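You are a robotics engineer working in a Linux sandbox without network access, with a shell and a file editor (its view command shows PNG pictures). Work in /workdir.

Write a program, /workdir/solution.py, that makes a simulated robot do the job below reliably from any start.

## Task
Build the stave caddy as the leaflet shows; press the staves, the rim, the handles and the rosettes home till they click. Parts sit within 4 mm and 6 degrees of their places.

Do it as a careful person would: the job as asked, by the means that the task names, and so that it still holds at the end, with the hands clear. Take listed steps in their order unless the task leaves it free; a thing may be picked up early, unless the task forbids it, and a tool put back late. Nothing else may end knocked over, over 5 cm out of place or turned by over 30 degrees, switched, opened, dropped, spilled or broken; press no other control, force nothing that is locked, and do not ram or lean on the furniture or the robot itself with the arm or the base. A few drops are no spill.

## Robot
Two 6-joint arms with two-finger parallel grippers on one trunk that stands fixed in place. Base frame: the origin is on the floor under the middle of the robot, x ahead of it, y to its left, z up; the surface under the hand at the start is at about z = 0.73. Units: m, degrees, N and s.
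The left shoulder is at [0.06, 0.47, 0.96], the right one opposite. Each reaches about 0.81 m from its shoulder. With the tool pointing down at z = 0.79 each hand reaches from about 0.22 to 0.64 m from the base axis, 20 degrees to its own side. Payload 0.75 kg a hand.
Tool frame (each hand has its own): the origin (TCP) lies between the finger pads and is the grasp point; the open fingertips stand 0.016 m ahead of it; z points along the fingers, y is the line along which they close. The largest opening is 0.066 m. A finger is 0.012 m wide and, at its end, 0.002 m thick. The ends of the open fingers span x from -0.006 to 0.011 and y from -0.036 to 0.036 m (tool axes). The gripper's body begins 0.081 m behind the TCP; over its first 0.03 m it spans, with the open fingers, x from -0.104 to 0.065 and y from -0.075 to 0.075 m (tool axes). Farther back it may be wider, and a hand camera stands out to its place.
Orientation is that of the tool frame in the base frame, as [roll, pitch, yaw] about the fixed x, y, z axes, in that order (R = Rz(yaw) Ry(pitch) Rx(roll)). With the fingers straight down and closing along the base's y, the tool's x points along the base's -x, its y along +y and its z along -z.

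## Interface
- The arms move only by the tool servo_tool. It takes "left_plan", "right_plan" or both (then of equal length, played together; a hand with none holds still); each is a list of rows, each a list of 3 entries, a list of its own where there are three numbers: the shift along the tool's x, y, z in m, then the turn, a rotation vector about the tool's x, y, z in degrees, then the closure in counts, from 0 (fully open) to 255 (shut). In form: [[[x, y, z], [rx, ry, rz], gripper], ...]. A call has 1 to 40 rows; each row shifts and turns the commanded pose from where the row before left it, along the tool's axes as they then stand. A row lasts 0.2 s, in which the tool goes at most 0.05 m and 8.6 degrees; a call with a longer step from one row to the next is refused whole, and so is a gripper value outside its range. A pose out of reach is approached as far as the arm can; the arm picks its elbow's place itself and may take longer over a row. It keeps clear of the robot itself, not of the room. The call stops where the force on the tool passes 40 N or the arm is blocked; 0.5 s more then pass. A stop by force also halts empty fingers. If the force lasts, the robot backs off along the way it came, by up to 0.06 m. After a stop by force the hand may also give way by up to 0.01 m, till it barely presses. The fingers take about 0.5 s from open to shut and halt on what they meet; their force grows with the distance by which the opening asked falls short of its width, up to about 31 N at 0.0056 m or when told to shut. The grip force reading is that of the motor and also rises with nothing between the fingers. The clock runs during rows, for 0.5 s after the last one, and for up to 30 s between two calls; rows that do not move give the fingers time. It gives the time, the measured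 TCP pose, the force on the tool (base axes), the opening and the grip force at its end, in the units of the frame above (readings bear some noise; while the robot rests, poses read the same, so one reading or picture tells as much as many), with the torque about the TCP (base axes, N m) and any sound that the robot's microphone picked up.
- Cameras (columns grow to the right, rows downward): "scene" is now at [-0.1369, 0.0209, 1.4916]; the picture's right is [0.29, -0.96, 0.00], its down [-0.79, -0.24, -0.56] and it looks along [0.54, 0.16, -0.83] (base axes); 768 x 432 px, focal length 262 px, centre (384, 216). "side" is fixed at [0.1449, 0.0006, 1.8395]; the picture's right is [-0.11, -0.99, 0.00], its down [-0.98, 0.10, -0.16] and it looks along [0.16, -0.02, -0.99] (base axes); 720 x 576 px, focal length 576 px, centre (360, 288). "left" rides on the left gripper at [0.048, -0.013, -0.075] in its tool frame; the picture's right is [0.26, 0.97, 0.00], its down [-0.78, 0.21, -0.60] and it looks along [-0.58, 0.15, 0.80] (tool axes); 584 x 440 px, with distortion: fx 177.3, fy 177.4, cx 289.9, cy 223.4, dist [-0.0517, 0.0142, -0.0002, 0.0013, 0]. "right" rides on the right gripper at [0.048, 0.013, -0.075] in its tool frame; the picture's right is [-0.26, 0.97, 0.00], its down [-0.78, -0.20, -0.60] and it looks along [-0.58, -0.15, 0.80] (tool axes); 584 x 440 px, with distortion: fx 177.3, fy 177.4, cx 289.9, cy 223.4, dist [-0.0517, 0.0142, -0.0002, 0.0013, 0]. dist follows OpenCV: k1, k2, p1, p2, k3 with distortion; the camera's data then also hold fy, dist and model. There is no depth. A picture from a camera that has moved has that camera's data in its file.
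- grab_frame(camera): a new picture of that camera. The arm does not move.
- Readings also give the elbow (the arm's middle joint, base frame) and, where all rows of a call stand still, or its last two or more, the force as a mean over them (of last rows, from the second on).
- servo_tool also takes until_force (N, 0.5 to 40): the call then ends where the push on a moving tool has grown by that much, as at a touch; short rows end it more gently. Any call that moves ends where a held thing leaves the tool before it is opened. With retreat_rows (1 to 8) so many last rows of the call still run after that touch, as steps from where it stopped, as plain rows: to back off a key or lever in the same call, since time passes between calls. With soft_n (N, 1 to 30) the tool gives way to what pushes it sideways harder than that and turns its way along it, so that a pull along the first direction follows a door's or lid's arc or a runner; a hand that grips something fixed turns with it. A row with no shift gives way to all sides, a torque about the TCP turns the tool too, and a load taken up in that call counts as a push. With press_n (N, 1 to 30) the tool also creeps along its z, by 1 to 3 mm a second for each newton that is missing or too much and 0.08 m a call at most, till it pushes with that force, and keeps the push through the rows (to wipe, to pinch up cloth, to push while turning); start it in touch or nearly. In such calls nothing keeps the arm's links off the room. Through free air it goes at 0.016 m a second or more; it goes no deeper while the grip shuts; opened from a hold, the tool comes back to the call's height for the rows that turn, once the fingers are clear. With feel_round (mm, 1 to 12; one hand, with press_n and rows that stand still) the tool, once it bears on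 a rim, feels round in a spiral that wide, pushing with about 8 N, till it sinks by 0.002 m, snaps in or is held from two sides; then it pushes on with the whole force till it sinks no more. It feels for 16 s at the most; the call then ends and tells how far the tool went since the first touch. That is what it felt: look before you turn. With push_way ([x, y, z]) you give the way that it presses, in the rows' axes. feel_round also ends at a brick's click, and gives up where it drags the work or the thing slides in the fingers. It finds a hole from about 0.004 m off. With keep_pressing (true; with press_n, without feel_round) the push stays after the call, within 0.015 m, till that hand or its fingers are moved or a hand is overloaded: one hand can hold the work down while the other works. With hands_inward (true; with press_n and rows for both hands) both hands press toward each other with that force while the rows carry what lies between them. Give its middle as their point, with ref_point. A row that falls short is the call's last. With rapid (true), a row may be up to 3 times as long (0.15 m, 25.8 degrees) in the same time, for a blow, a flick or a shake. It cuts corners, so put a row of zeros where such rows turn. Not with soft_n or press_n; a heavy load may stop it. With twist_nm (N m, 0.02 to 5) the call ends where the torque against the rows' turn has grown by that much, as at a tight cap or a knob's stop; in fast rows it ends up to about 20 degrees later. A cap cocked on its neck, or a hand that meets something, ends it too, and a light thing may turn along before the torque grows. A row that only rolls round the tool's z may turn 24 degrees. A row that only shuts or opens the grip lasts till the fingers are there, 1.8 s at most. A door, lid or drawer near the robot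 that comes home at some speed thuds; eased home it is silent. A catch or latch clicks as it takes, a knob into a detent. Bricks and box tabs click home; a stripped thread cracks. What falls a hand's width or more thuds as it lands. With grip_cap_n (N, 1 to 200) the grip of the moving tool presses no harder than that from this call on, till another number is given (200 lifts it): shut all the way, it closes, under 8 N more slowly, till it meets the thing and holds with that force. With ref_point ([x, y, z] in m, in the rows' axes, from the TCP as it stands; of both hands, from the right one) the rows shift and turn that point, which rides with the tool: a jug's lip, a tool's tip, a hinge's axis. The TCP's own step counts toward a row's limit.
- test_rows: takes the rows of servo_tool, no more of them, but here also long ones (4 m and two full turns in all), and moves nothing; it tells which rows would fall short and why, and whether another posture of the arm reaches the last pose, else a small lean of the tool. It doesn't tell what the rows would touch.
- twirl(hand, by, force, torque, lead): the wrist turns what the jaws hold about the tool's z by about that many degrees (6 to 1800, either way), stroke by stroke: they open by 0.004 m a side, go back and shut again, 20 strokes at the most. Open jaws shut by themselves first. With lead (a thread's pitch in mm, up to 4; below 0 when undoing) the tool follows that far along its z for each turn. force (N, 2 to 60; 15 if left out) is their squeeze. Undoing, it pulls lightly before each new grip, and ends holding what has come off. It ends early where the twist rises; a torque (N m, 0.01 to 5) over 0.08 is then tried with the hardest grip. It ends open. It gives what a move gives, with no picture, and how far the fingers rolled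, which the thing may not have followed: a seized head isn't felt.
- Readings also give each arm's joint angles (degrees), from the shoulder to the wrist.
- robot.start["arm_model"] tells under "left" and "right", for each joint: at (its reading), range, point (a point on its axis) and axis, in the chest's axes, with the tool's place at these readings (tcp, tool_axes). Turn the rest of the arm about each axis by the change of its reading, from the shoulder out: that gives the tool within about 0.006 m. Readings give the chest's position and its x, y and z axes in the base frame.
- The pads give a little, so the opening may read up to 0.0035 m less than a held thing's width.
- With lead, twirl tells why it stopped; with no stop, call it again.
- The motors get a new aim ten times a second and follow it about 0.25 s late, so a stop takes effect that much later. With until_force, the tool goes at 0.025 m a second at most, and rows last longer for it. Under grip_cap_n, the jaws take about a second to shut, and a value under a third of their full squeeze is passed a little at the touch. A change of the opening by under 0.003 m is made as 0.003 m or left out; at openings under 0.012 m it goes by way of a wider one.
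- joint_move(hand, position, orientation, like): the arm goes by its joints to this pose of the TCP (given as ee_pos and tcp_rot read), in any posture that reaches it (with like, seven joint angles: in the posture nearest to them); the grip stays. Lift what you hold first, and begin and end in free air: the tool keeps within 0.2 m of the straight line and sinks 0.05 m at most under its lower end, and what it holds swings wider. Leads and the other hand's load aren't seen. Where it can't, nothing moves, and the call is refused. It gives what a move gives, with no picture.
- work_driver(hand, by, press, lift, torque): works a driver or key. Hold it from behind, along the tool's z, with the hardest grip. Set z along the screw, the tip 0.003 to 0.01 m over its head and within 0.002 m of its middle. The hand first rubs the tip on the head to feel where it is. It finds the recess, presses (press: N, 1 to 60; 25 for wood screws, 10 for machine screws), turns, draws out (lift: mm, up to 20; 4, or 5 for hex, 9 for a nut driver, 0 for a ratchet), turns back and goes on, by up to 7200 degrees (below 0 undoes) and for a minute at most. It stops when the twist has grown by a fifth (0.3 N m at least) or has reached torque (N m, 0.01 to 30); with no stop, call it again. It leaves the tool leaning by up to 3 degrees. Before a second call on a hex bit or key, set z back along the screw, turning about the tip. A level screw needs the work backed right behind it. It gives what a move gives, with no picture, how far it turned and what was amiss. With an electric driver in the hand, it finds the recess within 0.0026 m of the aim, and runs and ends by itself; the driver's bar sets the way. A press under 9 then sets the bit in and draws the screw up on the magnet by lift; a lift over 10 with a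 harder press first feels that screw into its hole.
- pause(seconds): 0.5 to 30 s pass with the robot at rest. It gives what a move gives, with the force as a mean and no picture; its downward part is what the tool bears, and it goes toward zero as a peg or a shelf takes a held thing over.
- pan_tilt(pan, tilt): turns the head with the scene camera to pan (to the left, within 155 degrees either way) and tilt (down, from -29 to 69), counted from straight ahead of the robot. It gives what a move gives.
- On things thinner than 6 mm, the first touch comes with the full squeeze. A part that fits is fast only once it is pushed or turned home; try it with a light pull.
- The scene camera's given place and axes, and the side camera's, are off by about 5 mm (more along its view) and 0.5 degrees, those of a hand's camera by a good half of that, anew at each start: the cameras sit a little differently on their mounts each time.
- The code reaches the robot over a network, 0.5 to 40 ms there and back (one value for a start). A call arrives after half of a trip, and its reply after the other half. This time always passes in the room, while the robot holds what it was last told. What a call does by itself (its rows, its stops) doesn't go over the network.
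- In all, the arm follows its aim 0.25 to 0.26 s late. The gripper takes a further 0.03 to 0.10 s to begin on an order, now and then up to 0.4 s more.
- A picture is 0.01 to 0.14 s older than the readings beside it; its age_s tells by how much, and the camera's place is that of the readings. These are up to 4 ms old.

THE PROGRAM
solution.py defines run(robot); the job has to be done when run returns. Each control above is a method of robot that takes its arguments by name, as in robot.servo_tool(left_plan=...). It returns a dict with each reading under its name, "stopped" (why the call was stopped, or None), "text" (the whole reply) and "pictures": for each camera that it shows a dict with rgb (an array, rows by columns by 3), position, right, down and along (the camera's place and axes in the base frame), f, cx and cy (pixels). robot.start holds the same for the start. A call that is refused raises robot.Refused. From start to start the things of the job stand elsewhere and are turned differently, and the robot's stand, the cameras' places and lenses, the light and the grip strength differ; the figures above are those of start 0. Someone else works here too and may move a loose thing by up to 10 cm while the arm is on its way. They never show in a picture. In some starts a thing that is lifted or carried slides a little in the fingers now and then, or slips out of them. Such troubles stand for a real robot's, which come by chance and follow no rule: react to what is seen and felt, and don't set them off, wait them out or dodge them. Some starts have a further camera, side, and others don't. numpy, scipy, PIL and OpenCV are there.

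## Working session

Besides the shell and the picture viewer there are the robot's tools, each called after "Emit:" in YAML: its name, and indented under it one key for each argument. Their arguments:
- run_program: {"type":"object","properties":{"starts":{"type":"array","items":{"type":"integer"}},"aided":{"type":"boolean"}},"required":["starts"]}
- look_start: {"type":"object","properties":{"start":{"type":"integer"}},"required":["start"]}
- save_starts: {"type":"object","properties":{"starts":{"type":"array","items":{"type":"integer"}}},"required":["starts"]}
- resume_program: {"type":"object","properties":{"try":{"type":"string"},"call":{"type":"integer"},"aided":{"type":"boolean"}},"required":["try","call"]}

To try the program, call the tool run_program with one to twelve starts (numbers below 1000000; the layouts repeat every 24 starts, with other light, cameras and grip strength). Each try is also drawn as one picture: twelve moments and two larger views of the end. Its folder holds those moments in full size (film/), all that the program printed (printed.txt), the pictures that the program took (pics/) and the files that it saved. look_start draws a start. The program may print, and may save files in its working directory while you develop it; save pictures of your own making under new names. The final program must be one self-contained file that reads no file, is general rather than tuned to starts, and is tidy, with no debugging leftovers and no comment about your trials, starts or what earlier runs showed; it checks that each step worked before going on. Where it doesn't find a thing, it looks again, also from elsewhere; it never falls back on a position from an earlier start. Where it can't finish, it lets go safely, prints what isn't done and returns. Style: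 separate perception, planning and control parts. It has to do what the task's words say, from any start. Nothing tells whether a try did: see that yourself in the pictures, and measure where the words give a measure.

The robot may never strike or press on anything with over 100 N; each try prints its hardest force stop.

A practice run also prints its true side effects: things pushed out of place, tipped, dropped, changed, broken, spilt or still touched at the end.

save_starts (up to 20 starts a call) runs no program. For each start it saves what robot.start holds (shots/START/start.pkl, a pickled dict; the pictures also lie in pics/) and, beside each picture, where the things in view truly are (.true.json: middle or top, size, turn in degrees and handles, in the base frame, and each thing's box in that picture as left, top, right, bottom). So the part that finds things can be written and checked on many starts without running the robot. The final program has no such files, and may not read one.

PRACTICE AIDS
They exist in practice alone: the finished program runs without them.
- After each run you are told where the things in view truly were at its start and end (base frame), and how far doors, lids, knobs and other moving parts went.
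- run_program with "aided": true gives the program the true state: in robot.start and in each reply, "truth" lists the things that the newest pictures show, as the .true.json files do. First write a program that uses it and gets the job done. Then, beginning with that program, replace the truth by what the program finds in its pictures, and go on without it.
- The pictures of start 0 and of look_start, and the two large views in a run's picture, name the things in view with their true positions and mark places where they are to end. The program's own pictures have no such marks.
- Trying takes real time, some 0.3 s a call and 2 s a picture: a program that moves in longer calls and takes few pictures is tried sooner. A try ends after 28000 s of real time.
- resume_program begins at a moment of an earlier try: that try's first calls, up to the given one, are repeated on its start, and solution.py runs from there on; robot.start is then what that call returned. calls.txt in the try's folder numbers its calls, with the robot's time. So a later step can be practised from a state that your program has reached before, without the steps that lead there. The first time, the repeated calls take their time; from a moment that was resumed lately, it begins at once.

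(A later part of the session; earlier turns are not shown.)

```bash
cd /workdir/dev; grep -n "trial_of\|least_squares" src/*; grep -n "marks" src/*; grep -n "merit" src/*; grep -n "easy\|each" src/80_steps.py src/82_top.py | head -40; awk 'length>140 {print FILENAME": "FNR": "$0}' src/*
```

```text
src/00_head.py:14:from scipy.optimize import least_squares
src/40_edges.py:71:def trial_of(place):
src/40_edges.py:151:def support(marks, least=0.3):
src/40_edges.py:153:    return np.nansum(marks) / max(np.isfinite(marks).sum(), least * np.size(marks))
src/40_edges.py:194:    change, marks = max(fits, key=lambda fit: support(fit[1]))
src/40_edges.py:196:    return nudged(np.eye(4), change) @ load, support(marks)
src/42_staves.py:56:    parameters, marks = fit_outline(views, outline, spread, trials[scores.argmax()], reaches=(2.0, 1.5))
src/42_staves.py:57:    return *ends(parameters), support(marks)
src/43_pad.py:24:    change, marks = fit_outline(views, outline, spread, layer=blueness, reaches=(6, 3, 2))
src/43_pad.py:25:    return moved(place, change), support(marks)
src/44_bands.py:81:    change, marks = fit_outline(views, lambda c, eye: band_outline(moved(place, start + c), eye), (2, 2, 1.5), reaches=(3, 2, 1.5))
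src/44_bands.py:82:    return moved(place, start + change), (support(marks) + best) / 2
src/46_rim.py:32:    change, marks = fit_outline([view], lambda c, eye: rim_outline(nudged(place, c)), spread, trials[scores.argmax()])
src/46_rim.py:34:    return place, support(marks * (rim_contrast(view, place[None]) > 0.06), 0.15)
src/47_handle.py:23:    change, marks = fit_outline(views, lambda c, eye: handle_outline(tool @ nudged(load, c), eye), (3, 0.5, 1.5, 0.5, 0.7, 0.5),
src/47_handle.py:25:    note("held handle", change, support(marks))
src/47_handle.py:40:    change, marks = fit_outline([view], outline, (3, 3, 0.3), reaches=(8, 5, 3, 1.5))
src/47_handle.py:41:    return change * [MM, MM, 0], support(marks, 0.15)
src/47_handle.py:105:    shift, marks = fit_outline(views, lambda shift, eye: heart_outline(shifted(lying(0, 0, 0, 0), shift * MM)), (3, 3, rise),
src/47_handle.py:111:    return max((standing, (likeness([standing])[0] + support(marks)) / 2), (lying(*best), score), key=lambda fit: fit[1])
src/47_handle.py:159:    change, marks = max(fits, key=lambda fit: support(fit[1]))
src/47_handle.py:160:    note("held rosette", change, support(marks), view.width)
src/47_handle.py:161:    return slid(change * [1, 1, 0.7, 0.7, 0.7, 1, 1]), support(marks)
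src/48_caddy.py:21:    change, marks = max((fit_outline([view], outline, spread, start) for start in starts), key=lambda fit: support(fit[1]))
src/48_caddy.py:22:    return moved(place, change), support(marks), np.array([support(each) for each in marks.reshape(len(holes), -1)])
src/60_plan.py:157:    def merit(change):
src/60_plan.py:164:    return moved(pad, max(itertools.product((0, 25, 50, 75), range(-60, 61, 30), range(-60, 61, 30)), key=merit))
src/60_plan.py:169:    def merit(plan):
src/60_plan.py:175:                for yaw in range(0, 360, 15) for lean in range(-40, 21, 10) for width in (0.02, 0.032, 0.044)), key=merit)
src/60_plan.py:264:    def merit(place):
src/60_plan.py:268:    return sorted((flat_pose(*spot + STAVE_RADIUS * UP, yaw) for spot in spots for yaw in range(0, 180, 20)), key=merit)[-3:]
src/80_steps.py:126:        merit, grip, width = plan_haul(arm.chain, start, end)
src/80_steps.py:127:        note("haul", arm.name, width, merit, tilt_of(grip))
src/80_steps.py:300:        merit, arm, grip, bed = max(plans, key=lambda plan: plan[0])
src/80_steps.py:301:        if merit < -0.5:
src/80_steps.py:52:        It is not pressed where the hand has landed wide; after each miss it is aimed a little differently.
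src/80_steps.py:98:        """Hauls the base to where both arms reach it well."""
src/80_steps.py:155:        easy, grip, pad, _ = best_transfer(arm.chain, pad_grips(), OPEN, (either_way(pad), blocks, 0.06),
src/80_steps.py:157:        note("pad grip", pad[:3, 3] / MM, easy, 180 - tilt_of(grip), grip[:3, 3] / MM)
src/80_steps.py:158:        if easy < 0 and ease(arm.chain, pad @ grip, OPEN, blocks, 0.06) < 0.2 and self.tries < TRIES / 2:
src/80_steps.py:249:        easy, (pick, _) = stave_grip(arm.chain, [(foot + STAVE_LENGTH * UP, 0.026, self.tray_blocks(without=self.slot), 0.11),
src/80_steps.py:251:        note("stave", self.slot, "hole", self.hole, easy, 180 - tilt_of(pick))
src/80_steps.py:254:        rack, backing, each = fit_rack(view, self.places["rack"], self.racked)
src/80_steps.py:256:        note("racked", (seen - foot) / MM, backing, each[self.slot])
src/80_steps.py:268:        self.close_on(arm, self.reach_for(arm, pose(seen), shifted(pick, -foot), 0.026, 0.012 * UP), [STAVE_BODY])
src/80_steps.py:284:        easy, grip, stave, _ = best_transfer(arm.chain, end_grips(), 0.02, (either_way(stave), blocks + self.rack_berth(), 0.1),
src/80_steps.py:286:        note("gather", on_base, easy, 180 - tilt_of(grip), self.hole)
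src/80_steps.py:287:        if on_base or easy < 0.1:
src/80_steps.py:297:            easy, grip, _, bed = best_transfer(arm.chain, cross_grips(), 0.018, ([stave], blocks, 0.1), (beds, self.low_blocks(), 0.06))
src/80_steps.py:298:            note("move stave", arm.name, easy, grip[:3, 3] / MM, 180 - tilt_of(grip), bed[:3, 3] / MM, yaw_of(bed))
src/80_steps.py:299:            plans.append((min(easy, 0.5) - price, arm, grip, bed))
src/80_steps.py:303:            raise Trouble("the stave lies out of the hands' reach")
src/80_steps.py:323:        self.reach_for(arm, seen, grip, 0.018, 0.012 * UP)
src/80_steps.py:416:        easy, grip, band, _ = plan_hooking(arm.chain, self.seek_band(self.colour), self.band_blocks(), ends)
src/80_steps.py:417:        note("band grip", band[:3, 3] / MM, tilt_of(band), easy, 180 - tilt_of(grip), grip[:3, 3] / MM)
src/80_steps.py:436:        self.reach_for(arm, shifted(band, 4 * MM * band[:3, 2]), grip, 0.022, 0.018 * band[:3, 2])
src/80_steps.py:439:        note("band reached", miss / MM)
src/80_steps.py:466:    def reach_for(self, arm, part, grip, width, offset):
src/80_steps.py:474:        note("reached", miss / MM)
src/80_steps.py:480:        """Shuts the fingers on a part that they have reached with this grip."""
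src/82_top.py:10:        easy, grip, rim, _ = best_transfer(arm.chain, rim_grips(), 0.04, (either_way(rim), self.tray_blocks(), 0.1),
src/82_top.py:12:        note("rim grip", rim[:3, 3] / MM, easy, 180 - tilt_of(grip), grip[:3, 3] / MM)
src/82_top.py:18:        self.close_on(arm, self.reach_for(arm, seen, grip, 0.04, 0.014 * UP), RIM_BODY)
src/82_top.py:73:        easy, grip, handle, _ = best_transfer(arm.chain, handle_grips(), 0.03, (either_way(handle), [], 0.06),
src/82_top.py:75:        note("handle grip", easy, 180 - tilt_of(grip))
src/82_top.py:77:        self.reach_for(arm, handle, grip, 0.03, 0.045 * UP)
src/82_top.py:142:            easy, grip, _, place = best_transfer(arm.chain, tipped_grips(), 0.042, ([rosette], blocks, 0.06), (places, blocks, 0.06))
src/82_top.py:143:            note("rosette move", easy, 180 - tilt_of(rosette @ grip), place[:3, 3] / MM)
src/82_top.py:144:            if easy > plan[0] + 0.1:
src/82_top.py:160:        self.close_on(arm, self.reach_for(arm, shifted(rosette, shift), grip, 0.042, 0.014 * UP), [ROSETTE_BODY])
src/44_bands.py: 147:     caught = np.array(list(itertools.product(range(-9, 10, 3), range(-12, 13, 3), (88, 92, 96), range(-40, 41, 8), range(-21, 22, 7))), float)
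src/49_fallen.py: 27:         sides, beyond = (np.array([mean_along(edges, yaw, side * STAVE_RADIUS, *span) for side in (-1, 1)]) for span in ((), (0.054, 0.068)))
src/70_job.py: 221:                     note("lying?", stave[:3, 3] / MM, likeness, checked[-1][0][:3, 3] / MM, yaw_of(checked[-1][0]), tilt_of(checked[-1][0]), checked[-1][1], len(close))
src/80_steps.py: 182:         note("slide", (end - pad)[:3, 3] / MM, wrap(yaw_of(end) - yaw_of(pad)), lean, width, yaw_of(pad @ grip), clearance(pad @ grip, width, blocks))
```

```bash
cd /workdir/dev; cat src/80_steps.py
```

```text
# ======================================================================================
# The job: its steps
# ======================================================================================

TCP = np.zeros(3)
TRIES = 10
BAND_PLAY, BAND_PINCH = 0.5 * MM, 0.5 * MM
TRIAL_SHIFTS = [(-0.4, 0), (-0.4, 0), (-1.9, 0), (1.1, 0), (-0.4, 1.5), (-0.4, -1.5)]


class Job(Scout):
    @property
    def clicks(self):
        return self.left.clicks + self.right.clicks

    @property
    def clicked(self):
        """Whether a click has been heard since the present part was taken."""
        return self.clicks > self.earlier_clicks

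    def persist(self, arm, take, put, sits):
        """Takes a part and puts it in its place, again and again until it sits there."""
        self.misses, self.offered, self.earlier_clicks = 0, False, self.clicks
        for self.tries in range(TRIES):
            try:
                if not arm.holds:
                    take(arm)
                    self.earlier_clicks = self.clicks
                put(arm)
            except Trouble:
                self.back_off(arm)
            if not arm.holds and sits(arm):
                return
        raise Trouble("it does not come to sit right")

    def back_off(self, arm):
        """Takes the hand straight up, with empty fingers a little apart; starts anew if it is stopped."""
        for _ in range(3):
            with contextlib.suppress(Trouble):
                arm.relax()
                if not arm.holds:
                    arm.grip(min(arm.width + 8 * MM, OPEN))
                arm.rise(max(self.crossing(arm) - arm.target[2, 3], 0), stride=0.02)
                return
        raise Trouble("the %s hand does not come clear" % arm.name)

    def push_home(self, arm, tool, point, depth, opening):
        """Pushes the load into its holes, from a pose at their mouths, and lets go once it has sunk by depth.

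        It is not pressed where the hand has landed wide; after each miss it is aimed a little differently.
        """
        mouth, self.offered = apply(tool, point), True
        ahead, aside = TRIAL_SHIFTS[self.misses % len(TRIAL_SHIFTS)]
        aim = shifted(tool, spin(2, bearing(mouth - arm.chain.shoulder)) @ (ahead, aside, 0) * MM)
        for _ in range(4):
            arm.settle(shifted(aim, 4.5 * MM * UP), point, within=MM, tries=3)
            before = arm.at(point) - apply(aim, point)  # dev
            arm.move(shifted(aim, -3 * MM * UP), stride=0.003, free=False)
            miss = arm.at(point) - apply(aim, point)
            note("land", before / MM, miss / MM)
            if miss[2] < -0.7 * MM or np.linalg.norm(miss[:2]) < 1.4 * MM:
                break
            arm.move(shifted(aim, 8 * MM * UP), stride=0.004, free=False)
        for followed, deeper in ((1.5 * MM, 1.2 * depth), (0.8 * depth, 2.2 * depth)):
            if not self.clicked and arm.at(point)[2] < mouth[2] - followed:
                arm.move(shifted(aim, -deeper * UP), stride=0.003, free=False)
        if not self.clicked:
            arm.press(aim, point, 16, mouth[2] - 0.018, mouth[2] - depth)
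        note("try", ahead, aside, before / MM, miss / MM, (arm.at(point) - mouth) / MM, arm.force)
        if not self.clicked and arm.at(point)[2] > mouth[2] - depth:
            self.misses += 1
            arm.move(shifted(aim, 0.012 * UP), stride=0.004, free=False)
            if not self.rimmed or self.spot_caddy(arm.past_load(arm.look())):
                raise Trouble("it has missed its hole")
            # The caddy has come along, so the pin is in its hole after all.
            note("STUCK")
            arm.move(shifted(aim, -2 * MM * UP), stride=0.003, free=False)
        arm.grip(opening)

    def tap_home(self, arm, point, place, blocks, give):
        """Sets the shut fingertips on a point, draws it over its place and presses; returns whether it bore them."""
        tool, tip = tapping_pose(arm.chain, point, blocks)
        arm.travel(shifted(tool, 6 * MM * UP), max(tool[2, 3] + 0.02, arm.target[2, 3]), 0)
        arm.settle(shifted(tool, 4 * MM * UP), tip, within=MM)
        arm.move(shifted(tool, -3 * MM * UP), stride=0.003, free=False)
        arm.bear(tool, tip, 5)
        if not self.clicked:
            arm.press(shifted(tool, place - point), tip, 31, point[2] - give)
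        bore = arm.at(tip)[2] > point[2] - give
        arm.rise(0.025)
        return bore

    # The base

    def centre_base(self):
        """Hauls the base to where both arms reach it well."""
        points, room = sight_room([view for _, view in self.table_views], self.places["base"])
        spot, far, self.clearing = work_spot(points, room, self.places["base"])
        note("spot", spot[:2, 3], far[:2, 3])
        arm = self.right
        for _ in range(8):
            self.seek_caddy(arm)
            base = self.places["base"]
            turn = wrap(yaw_of(spot) - yaw_of(base), 180)
            way, detour = (np.linalg.norm((end - base)[:2, 3]) for end in (spot, far))
            note("base", base[:2, 3], yaw_of(base))
            if way < 0.015 and abs(turn) < 18:
                break
            end, way = (far, detour) if abs(turn) > 20 + way / 0.0015 and way < detour else (spot, way)
            end = flat_pose(*end[:3, 3], yaw_of(base) + np.sign(turn) * min(abs(turn), 10 + way / 0.0015))
            other = self.left if arm is self.right else self.right
            if plan_haul(other.chain, base, end)[0] > plan_haul(arm.chain, base, end)[0] + 0.1:
                self.park(arm)
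                arm = other
                continue
            with contextlib.suppress(Trouble):
                self.haul(arm, base, end)
            arm.relax()
            arm.rise(0.04)
            arm.closure = 0
        self.park(self.left)

    def haul(self, arm, start, end):
        merit, grip, width = plan_haul(arm.chain, start, end)
        note("haul", arm.name, width, merit, tilt_of(grip))
        corner = lowest_corner(30)
        arm.travel(shifted(start @ grip, 6 * MM * UP), 0.85, width)
        arm.settle(shifted(start @ grip, 6 * MM * UP), corner, within=1.2 * MM)
        arm.move(shifted(start @ grip, -3 * MM * UP), stride=0.004, free=False)
        arm.bear(start @ grip, corner, 8)
        depth = arm.at(corner)[2]
        note("depth", (depth - BASE_TOP) / MM)
        if depth < BASE_TOP - 0.011:
            raise Trouble("the fingertips have missed the base")
        distance, angle = gap(start, end)
        count = int(max(distance / 0.018, angle / 8)) + 1
        for share in np.r_[np.arange(1, count + 1) / count, 1]:
            arm.bear(blend(start, end, share) @ grip, corner, 8)
            self.places["base"] = levelled(arm.tool @ inverse(grip), BASE_TOP)
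            if arm.at(corner)[2] > depth + 3.5 * MM:
                raise Trouble("the fingertips have come out of the holes")

    # The pad

    def lay_pad(self):
        self.seek_caddy(self.right)
        self.pad_drift = np.zeros(3)
        self.persist(self.right, self.take_pad, self.put_pad, self.pad_sits)

    def take_pad(self, arm):
        pad = self.seek_pad()
        blocks = self.tray_blocks() + [Block(self.places["rim"], BASE_HALF, self.places["rim"][2, 3])]
        easy, grip, pad, _ = best_transfer(arm.chain, pad_grips(), OPEN, (either_way(pad), blocks, 0.06),
                                           (either_way(self.places["base"]), [], 0.06))
        note("pad grip", pad[:3, 3] / MM, easy, 180 - tilt_of(grip), grip[:3, 3] / MM)
        if easy < 0 and ease(arm.chain, pad @ grip, OPEN, blocks, 0.06) < 0.2 and self.tries < TRIES / 2:
            self.places["pad"] = roomier_place(arm.chain, pad, blocks)
            self.slide_pad(arm, pad, self.places["pad"], blocks)
            raise Trouble("the pad had no room for the hand")
        arm.travel(shifted(pad @ grip, 0.045 * UP), SAFE_HEIGHT, OPEN)
        pads = find_pads(arm.look(), pad[:2, 3], 0.08, pad[2, 3], ANY_LEVEL)
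        if not pads or gap(turned_like(pads[0], pad), pad)[0] > 0.015:
            raise Trouble("the pad is no longer where it was")
        pad = turned_like(pads[0], pad)
        arm.move(shifted(pad @ grip, 0.018 * UP))
        arm.settle(shifted(pad @ grip, 0.018 * UP))
        arm.move(pad @ grip, stride=0.008)
        held = inverse(pad) @ arm.tool
        arm.grip(0.052)
        note("pad width", arm.width, (held - grip)[:3, 3] / MM)
        if not arm.holds:
            raise Trouble("the pad is not in the fingers")
        arm.load, arm.load_bodies = inverse(shifted(grip, (held - grip)[:3, 3] * [1, 0, 1])), [PAD_BODY]
        arm.taken_at = pad @ grip
        arm.rise(0.02)

    def slide_pad(self, arm, pad, end, blocks):
        """Sets both fingertips on the pad and slides it to another pose."""
        grip, width, lean = plan_slide(arm.chain, pad, end, blocks)
        note("slide", (end - pad)[:3, 3] / MM, wrap(yaw_of(end) - yaw_of(pad)), lean, width, yaw_of(pad @ grip), clearance(pad @ grip, width, blocks))
        arm.travel(shifted(pad @ grip, 0.11 * UP), self.floor, width)
        arm.move(shifted(pad @ grip, 8 * MM * UP), stride=0.02)
        arm.move(shifted(pad @ grip, -2 * MM * UP), stride=0.003, free=False)
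        for share in np.linspace(0, 1, 6):
            arm.bear(blend(pad, end, share) @ grip, lowest_corner(lean), 6)
        self.back_off(arm)

    def put_pad(self, arm):
        self.seek_caddy(arm)
        base = shifted(self.places["base"], -self.pad_drift)
        tool = easiest(arm.chain, [place @ inverse(arm.load) for place in either_way(base)], arm.width)
        arm.travel(shifted(tool, 5 * MM * UP), BASE_TOP + 0.06)
        arm.settle(shifted(tool, 5 * MM * UP))
        arm.move(shifted(tool, -0.5 * MM * UP), stride=0.003, free=False)
        arm.grip(OPEN)
        arm.rise(0.03)

    def pad_sits(self, arm):
        """Whether the pad lies in the middle of the base; a small miss is allowed for in the next try."""
        pad, base = self.sight_laid_pad(arm), self.places["base"]
        if pad is None:
            return False
        self.places["pad"] = pad
        distance, angle = gap(pad, base)
        if distance < 5 * MM:
            self.pad_drift += 0.6 * (pad - base)[:3, 3]
        return max(distance / MM, angle) < 2 + 0.25 * self.tries

    def mind_pad(self, arm):
        """Slides the pad back to the middle of the base if it has been jogged."""
        for _ in range(4):
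            pad, base = self.sight_laid_pad(arm), self.places["base"]
            if pad is None:
                continue
            distance, angle = gap(pad, base)
            if distance < 3 * MM and angle < 4.5:
                return
            end = pose(blend(pad, base, 1.4)[:3, 3], blend(pad, base, 2 * (angle > 4))[:3, :3])
            with contextlib.suppress(Trouble):
                self.slide_pad(arm, pad, end, self.stave_blocks())
        if pad is None:
            raise Trouble("the pad is no longer on the base")

    # The staves

    def set_staves(self):
        for self.slot in np.flatnonzero(self.racked):
            self.hole = self.free_holes()[-1]
            self.persist(self.right, self.take_stave, self.put_stave, self.stave_sits)
            self.racked[self.slot] = False
            self.mind_pad(self.right)
            checkpoint(self, "stave")

    def free_holes(self):
        """The base's empty holes, beginning with the one nearest to the right shoulder."""
        distances = np.linalg.norm(apply(self.places["base"], STAVE_HOLES) - self.right.chain.shoulder, axis=1)
        return [hole for hole in distances.argsort() if not self.standing[hole]]

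    def stave_top(self):
        return apply(self.places["base"], STAVE_HOLES[self.hole] + (STAVE_TOP - BASE_TOP) * UP)

    def take_stave(self, arm):
        """Takes the next stave from the rack, to which it may yet slip back, or from where it has fallen."""
        if not self.racked[self.slot]:
            return self.gather_stave(arm)
        foot = apply(self.places["rack"], RACK_PLACES[self.slot])
        easy, (pick, _) = stave_grip(arm.chain, [(foot + STAVE_LENGTH * UP, 0.026, self.tray_blocks(without=self.slot), 0.11),
                                                 (self.stave_top(), 0.02, self.stave_blocks(), 0.11)])
        note("stave", self.slot, "hole", self.hole, easy, 180 - tilt_of(pick))
        arm.travel(shifted(pick, 0.035 * UP), self.floor, 0.04)
        view = arm.look()
        rack, backing, each = fit_rack(view, self.places["rack"], self.racked)
        seen = apply(rack, RACK_PLACES[self.slot])
        note("racked", (seen - foot) / MM, backing, each[self.slot])
        if backing < 0.35:
            self.seek_rack()
            raise Trouble("the stave rack is no longer where it was")
        self.places["rack"], self.racked[self.slot] = rack, False
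        if self.tries:
            _, top, backing = sight_loose_stave([view], seen)
            note("leans?", (top - seen) / MM, backing)
            if backing > 0.5:
                seen = top - STAVE_LENGTH * UP
            elif fit_rack(view, rack, self.racked)[2][self.slot] > 0.88:
                return self.gather_stave(arm)
        self.close_on(arm, self.reach_for(arm, pose(seen), shifted(pick, -foot), 0.026, 0.012 * UP), [STAVE_BODY])
        self.racked[self.slot] = True
        if arm.width < 6 * MM and self.tries < 2:
            arm.grip(0.026)
            raise Trouble("the stave is at the fingers' edge")
        arm.rise(0.025)

    def gather_stave(self, arm):
        """Takes a fallen stave by its top; one on the base, or one that is hard to get at, is laid down elsewhere instead."""
        stave = self.seek_stave()
        on_base = Block(self.places["base"], BASE_HALF, 1).distance(apply(stave, STAVE_AXIS)).min() < 0
        if not on_base:
            self.mind_pad(arm)
        self.hole = self.free_holes()[0]
        foot, blocks = self.stave_top() - STAVE_LENGTH * UP, self.low_blocks() + [surroundings(stave)]
        ends = [flat_pose(*foot, bearing(foot - arm.chain.shoulder) + turn) @ inverse(FROM_FOOT) for turn in range(-60, 61, 10)]
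        easy, grip, stave, _ = best_transfer(arm.chain, end_grips(), 0.02, (either_way(stave), blocks + self.rack_berth(), 0.1),
                                             (ends, self.stave_blocks(), 0.11))
        note("gather", on_base, easy, 180 - tilt_of(grip), self.hole)
        if on_base or easy < 0.1:
            self.move_stave(stave, blocks)
            raise Trouble("the stave had to be laid elsewhere")
        self.pick_stave(arm, stave, grip)

    def move_stave(self, stave, blocks):
        """Lays a stave on the right tray or, if the left hand gets at it better, in the clearing behind the base."""
        plans = []
        for arm, spots, price in (self.right, self.spare_spots(), 0), (self.left, [self.clearing], 0.3):
            beds = [way for bed in stave_beds(self.right.chain, spots, self.low_blocks() + self.rack_berth()) for way in either_way(bed)]
            easy, grip, _, bed = best_transfer(arm.chain, cross_grips(), 0.018, ([stave], blocks, 0.1), (beds, self.low_blocks(), 0.06))
            note("move stave", arm.name, easy, grip[:3, 3] / MM, 180 - tilt_of(grip), bed[:3, 3] / MM, yaw_of(bed))
            plans.append((min(easy, 0.5) - price, arm, grip, bed))
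        merit, arm, grip, bed = max(plans, key=lambda plan: plan[0])
        if merit < -0.5:
            self.mistaken.append(stave)
            raise Trouble("the stave lies out of the hands' reach")
        if arm is self.left:
            self.park(self.right)
        try:
            self.pick_stave(arm, stave, grip)
            self.set_down(arm, bed @ FROM_FOOT @ inverse(arm.load))
            self.places["stave"] = bed
        finally:
            self.back_off(arm)
            self.park(self.left)

    def pick_stave(self, arm, stave, grip):
        """Takes a lying stave. If the fingers shut over it, it may lie against an edge, and is scraped towards the base."""
        self.places["stave"] = stave
        arm.travel(shifted(stave @ grip, 0.025 * UP), self.floor, 0.04)
        seen, likeness = fit_lying_stave([self.past_upright(arm.look())], stave, [0], range(-8, 9, 2))
        note("lying again", apply(inverse(stave), seen[:3, 3]) / MM, gap(seen, stave)[1], likeness)
        if likeness < 0.1:
            self.mistaken.append(stave)
            raise Trouble("the stave is no longer where it was")
        self.reach_for(arm, seen, grip, 0.018, 0.012 * UP)
        arm.move(shifted(seen @ grip, -7 * MM * UP), stride=0.003, free=False)
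        arm.load, arm.load_bodies = inverse(arm.tool) @ seen @ FROM_FOOT, [STAVE_BODY]
        arm.grip(0)
        note("picked", arm.width, (arm.tool - seen @ grip)[:3, 3] / MM, arm.force)
        if not arm.holds:
            tool = arm.tool
            inward = tool[:3, 1] * np.sign(tool[:3, 1] @ (self.places["base"] - tool)[:3, 3])
            for way in (-7, 5, 14):
                arm.bear(shifted(tool, way * MM * inward), FINGERTIP * UP, 4)
            raise Trouble("the stave is not in the fingers")
        if not 5.7 * MM < arm.width < 12 * MM:
            self.mistaken.append(stave)
            arm.grip(0.03)
            raise Trouble("that was no stave")
        arm.rise(0.04)

    def put_stave(self, arm):
        """Sights the stave and the base together, then pushes it in; a hand that leans far sees the base only from over the hole."""
        rotation = holding_pose(arm.chain, self.stave_top(), arm.load, self.stave_blocks())[:3, :3]
        leaning = rotation[2, 2] > -0.67

        def upright(foot):
            return grip_at(foot, turn_onto(rotation @ arm.load[:3, 2], UP) @ rotation, arm.load[:3, 3])

        def sight(view, close):
            stave, backing = sight_held_stave([view, close], arm.tool, arm.tool @ arm.load)
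            if self.tries:
                # One that had slipped may have stood on top of the rack, and is then held lower down.
                other = sight_held_stave([view, close], arm.tool, arm.tool @ arm.load @ pose(RACK_HEIGHT * UP))
                stave, backing = other if other[1] > max(backing + 0.12, 0.6) else (stave, backing)
            note("held", apply(inverse(arm.tool), stave[:3, 3]) / MM - arm.load[:3, 3] / MM, tilt_of(stave), backing)
            if backing < 0.35:
                raise Trouble("the stave is not to be seen in the fingers")
            arm.load = inverse(arm.tool) @ stave

        if leaning:
            view = self.seek_caddy(arm)
            arm.travel(upright(self.stave_top() + 0.016 * UP), self.crossing(arm))
            sight(view, arm.look())
            arm.move(upright(self.stave_top() + 0.016 * UP), upright(self.stave_top() - 0.072 * UP))
        else:
            arm.travel(upright(apply(self.places["base"], (0, 0, 0.1))), self.crossing(arm))
            view = arm.look()
            self.confirm_caddy(arm, arm.past_load(view))
            arm.travel(upright(apply(self.places["base"], (0, 0, 0.028))), arm.target[2, 3])
        close = arm.look()
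        sight(view, close)
        if leaning:
            self.spot_caddy(arm.past_load(close))
        else:
            self.confirm_caddy(arm, arm.past_load(close))
        hole, foot = apply(self.places["base"], STAVE_HOLES[self.hole]), arm.load[:3, 3]
        arm.move(upright(hole + 0.028 * UP))
        arm.move(upright(hole + 0.004 * UP))
        self.push_home(arm, upright(hole), foot, 5.5 * MM, 0.02)
        arm.rise(0.035)

    def stave_sits(self, arm):
        """Whether a stave stands in the hole; if none has clicked, the fingertips feel for it and press it home."""
        offered, self.offered, firm, absent = self.offered, False, 0, 0
        while offered and not self.clicked and firm < 2 and absent < 2:
            arm.closure = 0
            views = [self.seek_caddy(arm) for _ in range(2)]
            _, top, backing = sight_loose_stave(views, self.stave_top() - (STAVE_LENGTH - MM) * UP)
            note("in hole?", (top - self.stave_top()) / MM, backing)
            if self.tap_home(arm, top if backing > 0.3 else self.stave_top(), self.stave_top(), self.stave_blocks(), 6 * MM):
                firm += 1
            else:
                absent += 0.25 if backing > 0.5 else 1
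            note("tapped", self.clicked, firm, absent)
        self.standing[self.hole] = offered and absent < 2
        return self.standing[self.hole]

    # The bands

    def slip_on_bands(self):
        self.park(self.right)
        while self.layers < len(BANDS):
            self.colour = BANDS[self.layers]
            self.persist(self.left, self.take_band, self.put_band, self.band_sits)
            self.layers += 1
            checkpoint(self, "band")
        self.park(self.left)

    def band_places(self, depth):
        """The poses of a band whose underside is so far below the staves' tops."""
        return either_way(levelled(self.places["base"], STAVE_TOP - depth))

    def take_band(self, arm):
        ends = self.band_places(0.012), self.stave_blocks(), 0.05
        if self.caught is not None:
            return self.free_band(arm, *plan_hooking(arm.chain, self.caught, self.stave_blocks(), ends)[1:3])
        easy, grip, band, _ = plan_hooking(arm.chain, self.seek_band(self.colour), self.band_blocks(), ends)
        note("band grip", band[:3, 3] / MM, tilt_of(band), easy, 180 - tilt_of(grip), grip[:3, 3] / MM)
        arm.travel(shifted(band @ grip, 0.07 * UP), SAFE_HEIGHT, 0.04)
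        seen, backing = fit_band([arm.look().shrunk(2)], band)
        note("band again", (seen - band)[:3, 3] / MM, backing)
        if backing < 0.4:
            raise Trouble("the band is no longer where it was")
        self.hook(arm, seen, grip)
        self.lift_clear(arm)

    def free_band(self, arm, grip, band):
        """Lifts off a band that has caught on the staves' tops."""
        note("free", band[2, :2], grip[:3, 3] / MM, 180 - tilt_of(grip), ease(arm.chain, band @ grip, 0.022, self.stave_blocks()))
        arm.travel(shifted(band @ grip, 0.04 * band[:3, 2]), SAFE_HEIGHT, 0.022)
        self.hook(arm, band, grip)
        arm.rise(STAVE_TOP + 0.02 - apply(band, np.vstack(BAND_BODY))[:, 2].min(), stride=0.006)
        arm.taken_at = easiest(arm.chain, [place @ grip for place in either_way(self.places[self.colour])], 0.022)

    def hook(self, arm, band, grip):
        """A grip would squash a band. So the fingers leave its wall some play, and roll until it hangs in them."""
        self.reach_for(arm, shifted(band, 4 * MM * band[:3, 2]), grip, 0.022, 0.018 * band[:3, 2])
        arm.move(band @ grip, stride=0.003, free=False)
        arm.taken_at, miss = band @ grip, apply(inverse(band @ grip), arm.at(TCP))
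        note("band reached", miss / MM)
        grip = grip @ pose(miss * [1, 0, 1])
        self.leave_play(arm)
        droop = np.degrees(np.arctan((arm.width - BAND_WALL) / (16 * MM)))
        arm.move(band @ about_wall(droop + 5) @ grip, stride=0.003, free=False)
        note("rolled", arm.width)
        if arm.width < BAND_WALL - BAND_PINCH:
            arm.grip(0.022)
            raise Trouble("the fingers pinch the band")
        arm.hooking, arm.load, arm.load_bodies = arm.closure, inverse(about_wall(droop) @ grip), BAND_BODY

    def leave_play(self, arm):
        """Shuts the fingers on a band's wall, which they do only roughly, until they leave it the right play."""
        width = BAND_WALL + BAND_PLAY
        for attempt in range(9):
            arm.grip(width)
            note("band play", arm.width, width)
            excess = arm.width - BAND_WALL - BAND_PLAY
            if arm.holds:
                break
            if -0.6 * MM < excess < (0.35 + 0.1 * attempt) * MM:
                return
            width = BAND_WALL + BAND_PLAY - np.clip(0.3 * excess, -0.25 * MM, 0.25 * MM)
            arm.grip(0.014)
        arm.grip(0.022)
        raise Trouble("the fingers pinch the band")

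    def reach_for(self, arm, part, grip, width, offset):
        """Comes to a part from this offset, with the fingers so far apart; returns the grip that it has got to."""
        tool = arm.taken_at = part @ grip
        arm.closure = closure_for(width)
        arm.move(shifted(tool, offset), stride=0.02)
        arm.settle(shifted(tool, offset), within=1.2 * MM, tries=3)
        arm.move(tool, stride=0.008)
        miss = apply(inverse(tool), arm.at(TCP))
        note("reached", miss / MM)
        if np.linalg.norm(miss) > 7 * MM:
            raise Trouble("the fingers have met something")
        return grip @ pose(miss * [1, 0, 1])

    def close_on(self, arm, grip, bodies):
        """Shuts the fingers on a part that they have reached with this grip."""
        arm.load, arm.load_bodies = inverse(grip), bodies
        arm.grip(0)
        note("closed", arm.width)
        if not arm.holds:
            raise Trouble("it is not in the fingers")

    def set_down(self, arm, tool):
        """Lets go of the load at this pose of the tool."""
        above = shifted(tool, (max(PLATFORM_EDGE + 0.1 - tool[0, 3], 0), 0, 0.04))
        arm.travel(above, self.crossing(arm))
        arm.move(shifted(tool, 0.02 * UP), shifted(tool, MM * UP), stride=0.008, free=False)
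        arm.grip(min(arm.width + 0.016, OPEN))
        arm.rise(0.04)

    def put_back(self, arm):
        self.set_down(arm, arm.taken_at)

    def lift_clear(self, arm):
        """Lifts the load off the tray and, where the robot's platform stands out over it, draws it forward."""
        arm.rise(0.03)
        nearest = apply(arm.tool @ arm.load, np.vstack(arm.load_bodies))[:, 0].min()
        if nearest < PLATFORM_EDGE + 0.015:
            arm.move(shifted(arm.target, (PLATFORM_EDGE + 0.02 - nearest, 0, 0)), stride=0.015)

    def hover(self, arm, places, blocks=()):
        """Holds the load at the easiest of these poses and takes a picture."""
        tool = easiest(arm.chain, [place @ inverse(arm.load) for place in places], arm.width, blocks, 0.02)
        arm.travel(tool, max(tool[2, 3], self.crossing(arm)))
        return arm.look()

    def confirm_caddy(self, arm, view):
        if not self.spot_caddy(view):
            self.seek_caddy(arm)
            raise Trouble("the base is no longer where it was")

    def put_band(self, arm):
        """Hooks the band's far corner over the staves, draws it back until the near one clears them, and lowers it."""
        views, tools, taken = [], [], arm.load
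        near = np.sign(inverse(taken)[:3, 3]) * [1, 1, 0]

        def sight(view):
            views.append(view)
            tools.append(arm.tool)
            arm.load, contrast = sight_held_band(views, tools, taken)
            if contrast < 0.52 or arm.width < BAND_WALL - BAND_PINCH:
                self.set_down(arm, shifted(arm.taken_at, 0.022 * UP))
                raise Trouble("the band does not hang right in the fingers")
            self.confirm_caddy(arm, arm.past_load(view))

        def held_at(drawn, up, tilt):
            band = turned_like(self.band_places(0)[0], arm.tool @ arm.load)
            turn = from_rotvec(tilt * np.cross(near, UP) * [1, 0.6, 0])
            return band @ pose((drawn * near + up * UP) * MM, turn) @ inverse(arm.load)

        sight(self.hover(arm, self.band_places(-0.035)))
        arm.move(held_at(-3, 18, 8))
        sight(arm.look())
        arm.settle(held_at(-3, 13, 8), arm.load[:3, 3], within=0.8 * MM)
        checkpoint(self, "low")
        for stage in [held_at(-3, 0, 8)], [held_at(-1, -1, 8)], [held_at(-1, -6, 4), held_at(-0.5, -13, 1)]:
            arm.move(*stage, stride=0.003, free=False)
            note("stage", apply(inverse(held_at(0, 0, 0) @ arm.load), apply(arm.tool, arm.load[:3, 3])) / MM * (near + UP))
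            checkpoint(self, "low")
        arm.grip(0.03)
        arm.rise(0.05)

    def band_sits(self, arm):
        """Whether the band lies level round the staves; one that has caught on them is noted."""
        arm.closure, views = 0, []
        for _ in range(2):
            views.append(self.past_staves(self.seek_caddy(arm)))
            band = sight_placed_band(views, self.places["base"], self.layers)
            sits = band is not None and tilt_of(band) < 4 and gap(band, levelled(self.places["base"], self.layer_height()))[0] < 9 * MM
            self.caught = None if sits else band
            if sits:
                return True
        return False
```

```bash
cd /workdir/dev; cat src/82_top.py src/90_run.py; sed -n 60,85p src/40_edges.py; sed -n 15,45p src/47_handle.py; sed -n 140,152p src/44_bands.py; sed -n 20,32p src/49_fallen.py
```

```text
    # The rim

    def fit_on_rim(self):
        self.persist(self.right, self.take_rim, self.put_rim, self.rim_sits)
        self.rimmed = True

    def take_rim(self, arm):
        rim = self.seek_rim()
        easy, grip, rim, _ = best_transfer(arm.chain, rim_grips(), 0.04, (either_way(rim), self.tray_blocks(), 0.1),
                                           (either_way(self.rim_seat()), [], 0.05))
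        note("rim grip", rim[:3, 3] / MM, easy, 180 - tilt_of(grip), grip[:3, 3] / MM)
        arm.travel(shifted(rim @ grip, 0.05 * UP), self.floor, 0.05)
        seen, backing = fit_rim(arm.look(), rim, (6, 6, 3, 1, 1, 3))
        note("rim again", (seen - rim)[:3, 3] / MM, tilt_of(seen), backing)
        if backing < 0.5:
            raise Trouble("the rim is no longer where it was")
        self.close_on(arm, self.reach_for(arm, seen, grip, 0.04, 0.014 * UP), RIM_BODY)
        self.lift_clear(arm)

    def put_rim(self, arm):
        hand = inverse(arm.load)
        aside = pose((-0.04 * hand[:3, 0] - 2.1 * hand[:3, 3]) * [1, 1, 0])
        seat = easiest(arm.chain, [seat @ hand for seat in either_way(self.rim_seat())], arm.width) @ arm.load
        view = self.hover(arm, [shifted(seat, 0.04 * UP) @ aside])
        load, backing = fit_load(view, arm.tool, arm.load, rim_outline)
        if backing < 0.5:
            self.put_back(arm)
            raise Trouble("the rim is not to be seen in the fingers")
        arm.load = load
        self.confirm_caddy(arm, arm.past_load(view))
        tool = turned_like(self.rim_seat(RIM_THICKNESS), seat) @ inverse(load)
        arm.move(shifted(tool, 0.025 * UP), shifted(tool, 0.005 * UP))
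        self.push_home(arm, tool, load[:3, 3], 4.5 * MM, 0.036)
        arm.rise(0.035)

    def rim_sits(self, arm):
        """Whether the rim is on the staves; if it has not clicked yet, both fingertips press it home."""
        for _ in range(3):
            arm.closure = 0
            view = self.look_at(arm, self.rim_seat()[:3, 3], 0.16) or arm.look()
            guesses = [self.rim_seat(), self.rim_seat(6 * MM)] + rim_guesses(view, self.rim_seat()[:2, 3], 0.2, STAVE_TOP)
            rim, backing = max((fit_rim(view, guess, (4, 4, 4, 2, 2, 2)) for guess in guesses), key=lambda fit: fit[1])
            note("rim on", (rim - self.rim_seat())[:3, 3] / MM, tilt_of(rim), backing, self.clicked)
            if backing < 0.6 or rim[2, 3] > STAVE_TOP + 9 * MM or tilt_of(rim) > 5:
                return False
            self.places["base"] = turned_like(levelled(rim, BASE_TOP), self.places["base"])
            if self.clicked:
                return True
            plans = [(grip_at(rim[:3, 3], rim[:3, :3] @ hand_down(yaw, lean), lowest_corner(lean)), lean)
                     for yaw in (0, 180) for lean in range(-24, 41, 8)]
            tool, lean = max(plans, key=lambda plan: ease(arm.chain, plan[0], OPEN, lift=0.03) - abs(plan[1]) / 100)
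            arm.travel(shifted(tool, 8 * MM * UP), self.floor, OPEN)
            arm.settle(shifted(tool, 6 * MM * UP), lowest_corner(lean), within=MM)
            arm.move(shifted(tool, -2 * MM * UP), stride=0.003, free=False)
            if not self.clicked:
                arm.press(tool, lowest_corner(lean), 31, STAVE_TOP - 6 * MM)
            arm.rise(0.03)
        return self.clicked or rim[2, 3] < STAVE_TOP + 2 * MM

    # The handles

    def fit_on_handles(self):
        for self.seat in sorted(HANDLE_SEATS, key=lambda seat: -(self.rim_seat() @ seat)[0, 3]):
            self.persist(self.right, self.take_handle, self.put_handle, self.handle_sits)
            self.handles.append(self.seat)
            self.on_rim.append(apply(self.seat, HANDLE_BODY))
            checkpoint(self, "handle")

    def take_handle(self, arm):
        """Takes a handle from its rack; fingers that shut off its middle would jerk the tray and tip the rosettes over."""
        handle = self.seek_handle()
        easy, grip, handle, _ = best_transfer(arm.chain, handle_grips(), 0.03, (either_way(handle), [], 0.06),
                                              (either_way(self.rim_seat() @ self.seat), [], 0.06))
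        note("handle grip", easy, 180 - tilt_of(grip))
        arm.travel(shifted(handle @ grip, 0.055 * UP), self.floor, 0.03)
        self.reach_for(arm, handle, grip, 0.03, 0.045 * UP)
        shift, backing = sight_handle_rack(arm.look(), self.places["rack"])
        note("handle rack", shift / MM, backing)
        if backing > 0.5:
            handle, self.places["rack"] = shifted(handle, shift), shifted(self.places["rack"], shift)
        arm.settle(handle @ grip, within=0.7 * MM, tries=6)
        miss = apply(inverse(handle @ grip), arm.at(TCP))
        note("centred", miss / MM)
        self.close_on(arm, grip @ pose(miss * [1, 0, 1]), [HANDLE_BODY])
        note("tray moved", sight_handle_rack(arm.look(), self.places["rack"])[0] / MM)
        arm.rise(0.01, stride=0.003)
        arm.rise(0.015)
        note("tray moved", sight_handle_rack(arm.look(), self.places["rack"])[0] / MM)

    def put_handle(self, arm):
        self.floor = TOP_HEIGHT
        view = self.hover(arm, either_way(self.rim_seat(0.06) @ self.seat))
        self.confirm_caddy(arm, arm.past_load(view))
        hovering = arm.tool @ arm.load
        arm.move(turned_like(self.rim_seat(0.06) @ self.seat, hovering) @ inverse(arm.load))
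        arm.move(turned_like(self.rim_seat(0.018) @ self.seat, hovering) @ inverse(arm.load))
        close = arm.look()
        self.spot_caddy(arm.past_load(close))
        arm.load = sight_held_handle([view, close], arm.tool, arm.load)
        tool = turned_like(self.rim_seat(HANDLE_PEG) @ self.seat, hovering) @ inverse(arm.load)
        self.push_home(arm, tool, arm.load[:3, 3], 4 * MM, 0.026)
        arm.rise(0.055)

    def handle_sits(self, arm):
        return self.sits_on_rim(arm, apply(self.seat, (HANDLE_TOP + 4 * MM) * UP))

    def sits_on_rim(self, arm, top):
        """Whether a part is home in the rim; if it has not clicked, the fingertips feel for its top and press it."""
        offered, self.offered, bore = self.offered, False, False
        for _ in range(3):
            if offered and not self.clicked:
                arm.closure = 0
                self.seek_caddy(arm)
                point = apply(self.rim_seat(), top)
                bore = self.tap_home(arm, point, point, self.caddy_blocks(), 9 * MM)
                note("tapped", self.clicked, bore)
        return offered and (self.clicked or bore)

    # The rosettes

    def fit_on_rosettes(self):
        for self.hole in ROSETTE_HOLES:
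            self.persist(self.right, self.take_rosette, self.put_rosette, self.rosette_sits)
            self.on_rim.append(ROSETTE_BODY + self.hole - ROSETTE_PIN * UP)
            checkpoint(self, "rosette")

    def rosette_place(self, above):
        """The pose of a rosette whose pin ends so far above the mouth of its hole."""
        return self.rim_seat(above) @ pose(self.hole)

    def take_rosette(self, arm):
        """Takes a rosette; one that has tipped over where it is hard to get at is laid down elsewhere instead."""
        rosette = self.seek_rosette()
        blocks = self.tray_blocks() + self.caddy_blocks() + [Block(pose(), (1, 1), min(rosette[2, 3], TRAY))]
        self.rosettes.insert(0, rosette)
        plan = best_transfer(arm.chain, rosette_grips(), 0.042, (level_ways(rosette), blocks, 0.06),
                             (any_way(self.rosette_place(-ROSETTE_PIN)), self.caddy_blocks(), 0.06))
        note("rosette grip", plan[0], 180 - tilt_of(plan[1]), 180 - tilt_of(plan[2] @ plan[1]))
        if plan[0] < 0 and tilt_of(rosette) > 10:
            places = handy_places(arm.chain, rosette, self.spare_spots(), rosette_grips(), 0.042, blocks)
            easy, grip, _, place = best_transfer(arm.chain, tipped_grips(), 0.042, ([rosette], blocks, 0.06), (places, blocks, 0.06))
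            note("rosette move", easy, 180 - tilt_of(rosette @ grip), place[:3, 3] / MM)
            if easy > plan[0] + 0.1:
                self.pick_rosette(arm, rosette, grip)
                self.set_down(arm, place @ inverse(arm.load))
                self.rosettes[0] = place
                raise Trouble("the rosette had no room for the hand")
        self.pick_rosette(arm, plan[2], plan[1])
        self.rosettes.pop(0)

    def pick_rosette(self, arm, rosette, grip):
        arm.travel(shifted(rosette @ grip, 0.035 * UP), self.floor, 0.05)
        face = apply(rosette, ROSETTE_FACE * UP)
        seen, likeness = fit_rosette([arm.look()], rosette)
        shift = apply(seen, ROSETTE_FACE * UP) - face
        note("rosette again", shift / MM, tilt_of(seen), likeness)
        if likeness < 0.25 or np.linalg.norm(shift) > 0.012 or abs(tilt_of(seen) - tilt_of(rosette)) > 10:
            raise Trouble("the rosette is no longer where it was")
        self.close_on(arm, self.reach_for(arm, shifted(rosette, shift), grip, 0.042, 0.014 * UP), [ROSETTE_BODY])
        if arm.width < 0.016:
            arm.grip(0.042)
            raise Trouble("the rosette has tipped in the fingers")
        arm.rise(0.03)

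    def put_rosette(self, arm):
        tools = [place @ inverse(arm.load) for place in any_way(self.rosette_place(-ROSETTE_PIN))]
        rotation = easiest(arm.chain, tools, 0.04, self.caddy_blocks())[:3, :3]

        def held_at(above):
            return grip_at(self.rosette_place(above)[:3, 3], rotation, arm.load[:3, 3])

        arm.travel(held_at(0.05), self.crossing(arm))
        self.confirm_caddy(arm, arm.past_load(arm.look()))
        arm.move(held_at(0.05), held_at(0.006))
        view = arm.look()
        self.spot_caddy(arm.past_load(view))
        load, backing = sight_held_rosette(view, arm.tool, arm.load)
        if backing < 0.45:
            self.put_back(arm)
            raise Trouble("the rosette is not to be seen in the fingers")
        arm.load = load
        self.sound_pin(arm, shifted(held_at(0), self.rim_seat()[:3, :3] @ (np.sign(self.hole) * (-8, 7, 0) * MM)))
        self.push_home(arm, held_at(0), arm.load[:3, 3], 3 * MM, 0.04)
        arm.rise(0.03)

    def sound_pin(self, arm, tool):
        """Sets the pin on the rim beside its hole; where it bears tells how far the rosette is along the camera's line of sight."""
        pin = arm.load[:3, 3]
        arm.move(shifted(tool, 7 * MM * UP))
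        arm.settle(shifted(tool, 6 * MM * UP), pin, within=1.5 * MM, tries=2)
        arm.move(shifted(tool, -4 * MM * UP), stride=0.003, free=False)
        arm.bear(tool, pin, 4)
        lower = np.clip(arm.at(pin)[2] - apply(tool, pin)[2] + 0.3 * MM, -5 * MM, 5 * MM)
        sight = unit(apply(arm.tool @ arm.load, ROSETTE_FACE * UP) - (arm.tool @ arm.chain.mount())[:3, 3])
        shift = sight * lower * -sight[2] / (sight[2] ** 2 + 0.12)
        note("sounded", (arm.at(pin) - apply(tool, pin)) / MM, arm.force, shift / MM)
        arm.relax()
        note("again", (sight_held_rosette(arm.look(), arm.tool, arm.load)[0] - arm.load)[:3, 3] / MM)
        arm.load = shifted(arm.load, np.array([*shift[:2], -lower]) @ arm.tool[:3, :3])
        arm.rise(0.008, stride=0.004)

    def rosette_sits(self, arm):
        return self.sits_on_rim(arm, self.hole + (HEART_TOP - ROSETTE_PIN + 3 * MM) * UP)

    def withdraw(self):
        """Sets down what is still held and takes both hands clear."""
        for arm, step in itertools.product((self.left, self.right), (self.back_off, self.put_back, self.park)):
            if step != self.put_back or arm.holds:
                with contextlib.suppress(Trouble, arm.robot.Refused):
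                    step(arm)


def run(robot):
    job = Job(robot)
    steps = [("finding the kit", job.get_ready), ("bringing the base within reach", job.centre_base), ("the pad", job.lay_pad),
             ("the staves", job.set_staves), ("the bands", job.slip_on_bands), ("the rim", job.fit_on_rim),
             ("the handles", job.fit_on_handles), ("the rosettes", job.fit_on_rosettes)]
    for done, (name, step) in enumerate(steps):
        try:
            step()
        except (Trouble, robot.Refused) as trouble:
            print("Stopped, as %s. Not done: %s." % (trouble, ", ".join(name for name, _ in steps[done:])))
            break
    else:
        print("The caddy is built.")
    job.withdraw()
    return best, scores.max()


def laid_out(trials, points, shift=True):
    """A model's points (or, without shift, its directions) for each trial of x, y and yaw."""
    turned = (points[:, 0] + 1j * points[:, 1]) * np.exp(1j * np.radians(trials[:, 2:3]))
    if shift:
        turned = turned + trials[:, :1] + 1j * trials[:, 1:2]
    return np.stack([turned.real, turned.imag, np.broadcast_to(points[:, 2], turned.shape)], -1)


def trial_of(place):
    return np.array([place[0, 3], place[1, 3], yaw_of(place)])


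class Chart:
    """A grid on a level plane, for looking at the table from straight above."""

    def __init__(self, middle, half, z, cell):
        self.cell = cell
        steps = np.arange(-round(half / cell), round(half / cell) + 1) * cell
        self.points = np.stack(np.broadcast_arrays(middle[0] + steps[None, :], middle[1] + steps[:, None], z), -1)

    def of(self, view, layer=None):
        return view.read(view.project(self.points), layer)

    points = np.concatenate([straight, corners[:, None] + HANDLE_RADIUS * outward], 1)
    tangents = np.concatenate([np.broadcast_to(unit(bars)[:, None], straight.shape), np.cross(rays[:, None], outward)], 1)
    return points.reshape(-1, 3), tangents.reshape(-1, 3)


def sight_held_handle(views, tool, load):
    """The pose in the tool frame of the handle in the fingers; the last view was taken at this tool pose."""
    views = [view.riding_with(views[-1]) for view in views]
    change, marks = fit_outline(views, lambda c, eye: handle_outline(tool @ nudged(load, c), eye), (3, 0.5, 1.5, 0.5, 0.7, 0.5),
                                reaches=(5, 3, 2, 1.5))
    note("held handle", change, support(marks))
    # Its near corners are rounder than the model's, which makes it seem a little farther away.
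    return nudged(load, change * [1, 0, 1, 0, 1, 0] - [0.9, 0, 0, 0, 0, 0])


def sight_handle_rack(view, rack):
    """How far the handles' rack is from where the stave rack's pose puts it, and the fit's support."""
    top = shifted(rack @ HANDLE_RACK, HANDLE_SLOTS[0][2, 3] * UP)
    sides, normals = box_sides(*HANDLE_RACK_HALF, 2 * MM, 24)
    view = view.behind([apply(rack @ slot, bar) for slot in HANDLE_SLOTS for bar in HANDLE_BARS])

    def outline(change, eye):
        place = moved(top, change)
        return apply(place, sides), np.cross(UP, normals) @ place[:3, :3].T

    change, marks = fit_outline([view], outline, (3, 3, 0.3), reaches=(8, 5, 3, 1.5))
    return change * [MM, MM, 0], support(marks, 0.15)


def handle_shows(view, place):
    """The share of a handle's top that the view shows grey and wrapped."""

    def score(trials):
        return np.concatenate([np.mean([band_contrast(view, places) * band_tint(view, places, BANDS[layer]) for view in views], 0)
                               for places in np.array_split(poses(trials), len(trials) // 1000 + 1)])

    middle = (layer + 0.5) * BAND_HEIGHT / MM
    seated = np.array(list(itertools.product(range(-2, 3), range(-2, 3), middle + np.array([-2, 0, 2]), [0], [0])))
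    caught = np.array(list(itertools.product(range(-9, 10, 3), range(-12, 13, 3), (88, 92, 96), range(-40, 41, 8), range(-21, 22, 7))), float)
    caught[:, 2] -= np.abs(np.sin(np.radians(caught[:, 3:]))) @ BAND_HALF[::-1] / MM
    caught = caught[caught[:, 2] > middle + 4]
    wedged = np.array(list(itertools.product(range(-4, 5, 2), (-21, -19, -17, 17, 19, 21), middle + np.array([0, 4]), (-5, 0, 5), [0])))
    scores = score(seated)
    askew = [climb(score, trials[score(trials).argmax()], (1.5, 1.5, 2, 3, 3), 4) for trials in (caught, wedged)]

    def mean_along(layer, yaw, aside, near=0.0, far=0.042):
        line = chart.stencil(lambda x, y: (near <= abs(x)) * (abs(x) < far) * np.clip(1 - abs(y - aside) / chart.cell, 0, 1), 0.07, yaw)
        return cv2.filter2D(layer, -1, line / line.sum(), borderType=cv2.BORDER_CONSTANT)

    for yaw in yaws:
        edges = edge_strength(view, chart.points, heading(yaw))[0].astype(np.float32)
        sides, beyond = (np.array([mean_along(edges, yaw, side * STAVE_RADIUS, *span) for side in (-1, 1)]) for span in ((), (0.054, 0.068)))
        maps.append((0.7 * sides.min(0) + 0.3 * sides.mean(0) - 0.3 * np.maximum(beyond.min(0), 0)) * mean_along(wood, yaw, 0))
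    best, which, found = np.max(maps, 0), np.argmax(maps, 0), []
    while len(found) < count and best.max() > 0.12:
        cell = np.unravel_index(best.argmax(), best.shape)
        found.append(flat_pose(*chart.points[cell], yaws[which[cell]]))
```

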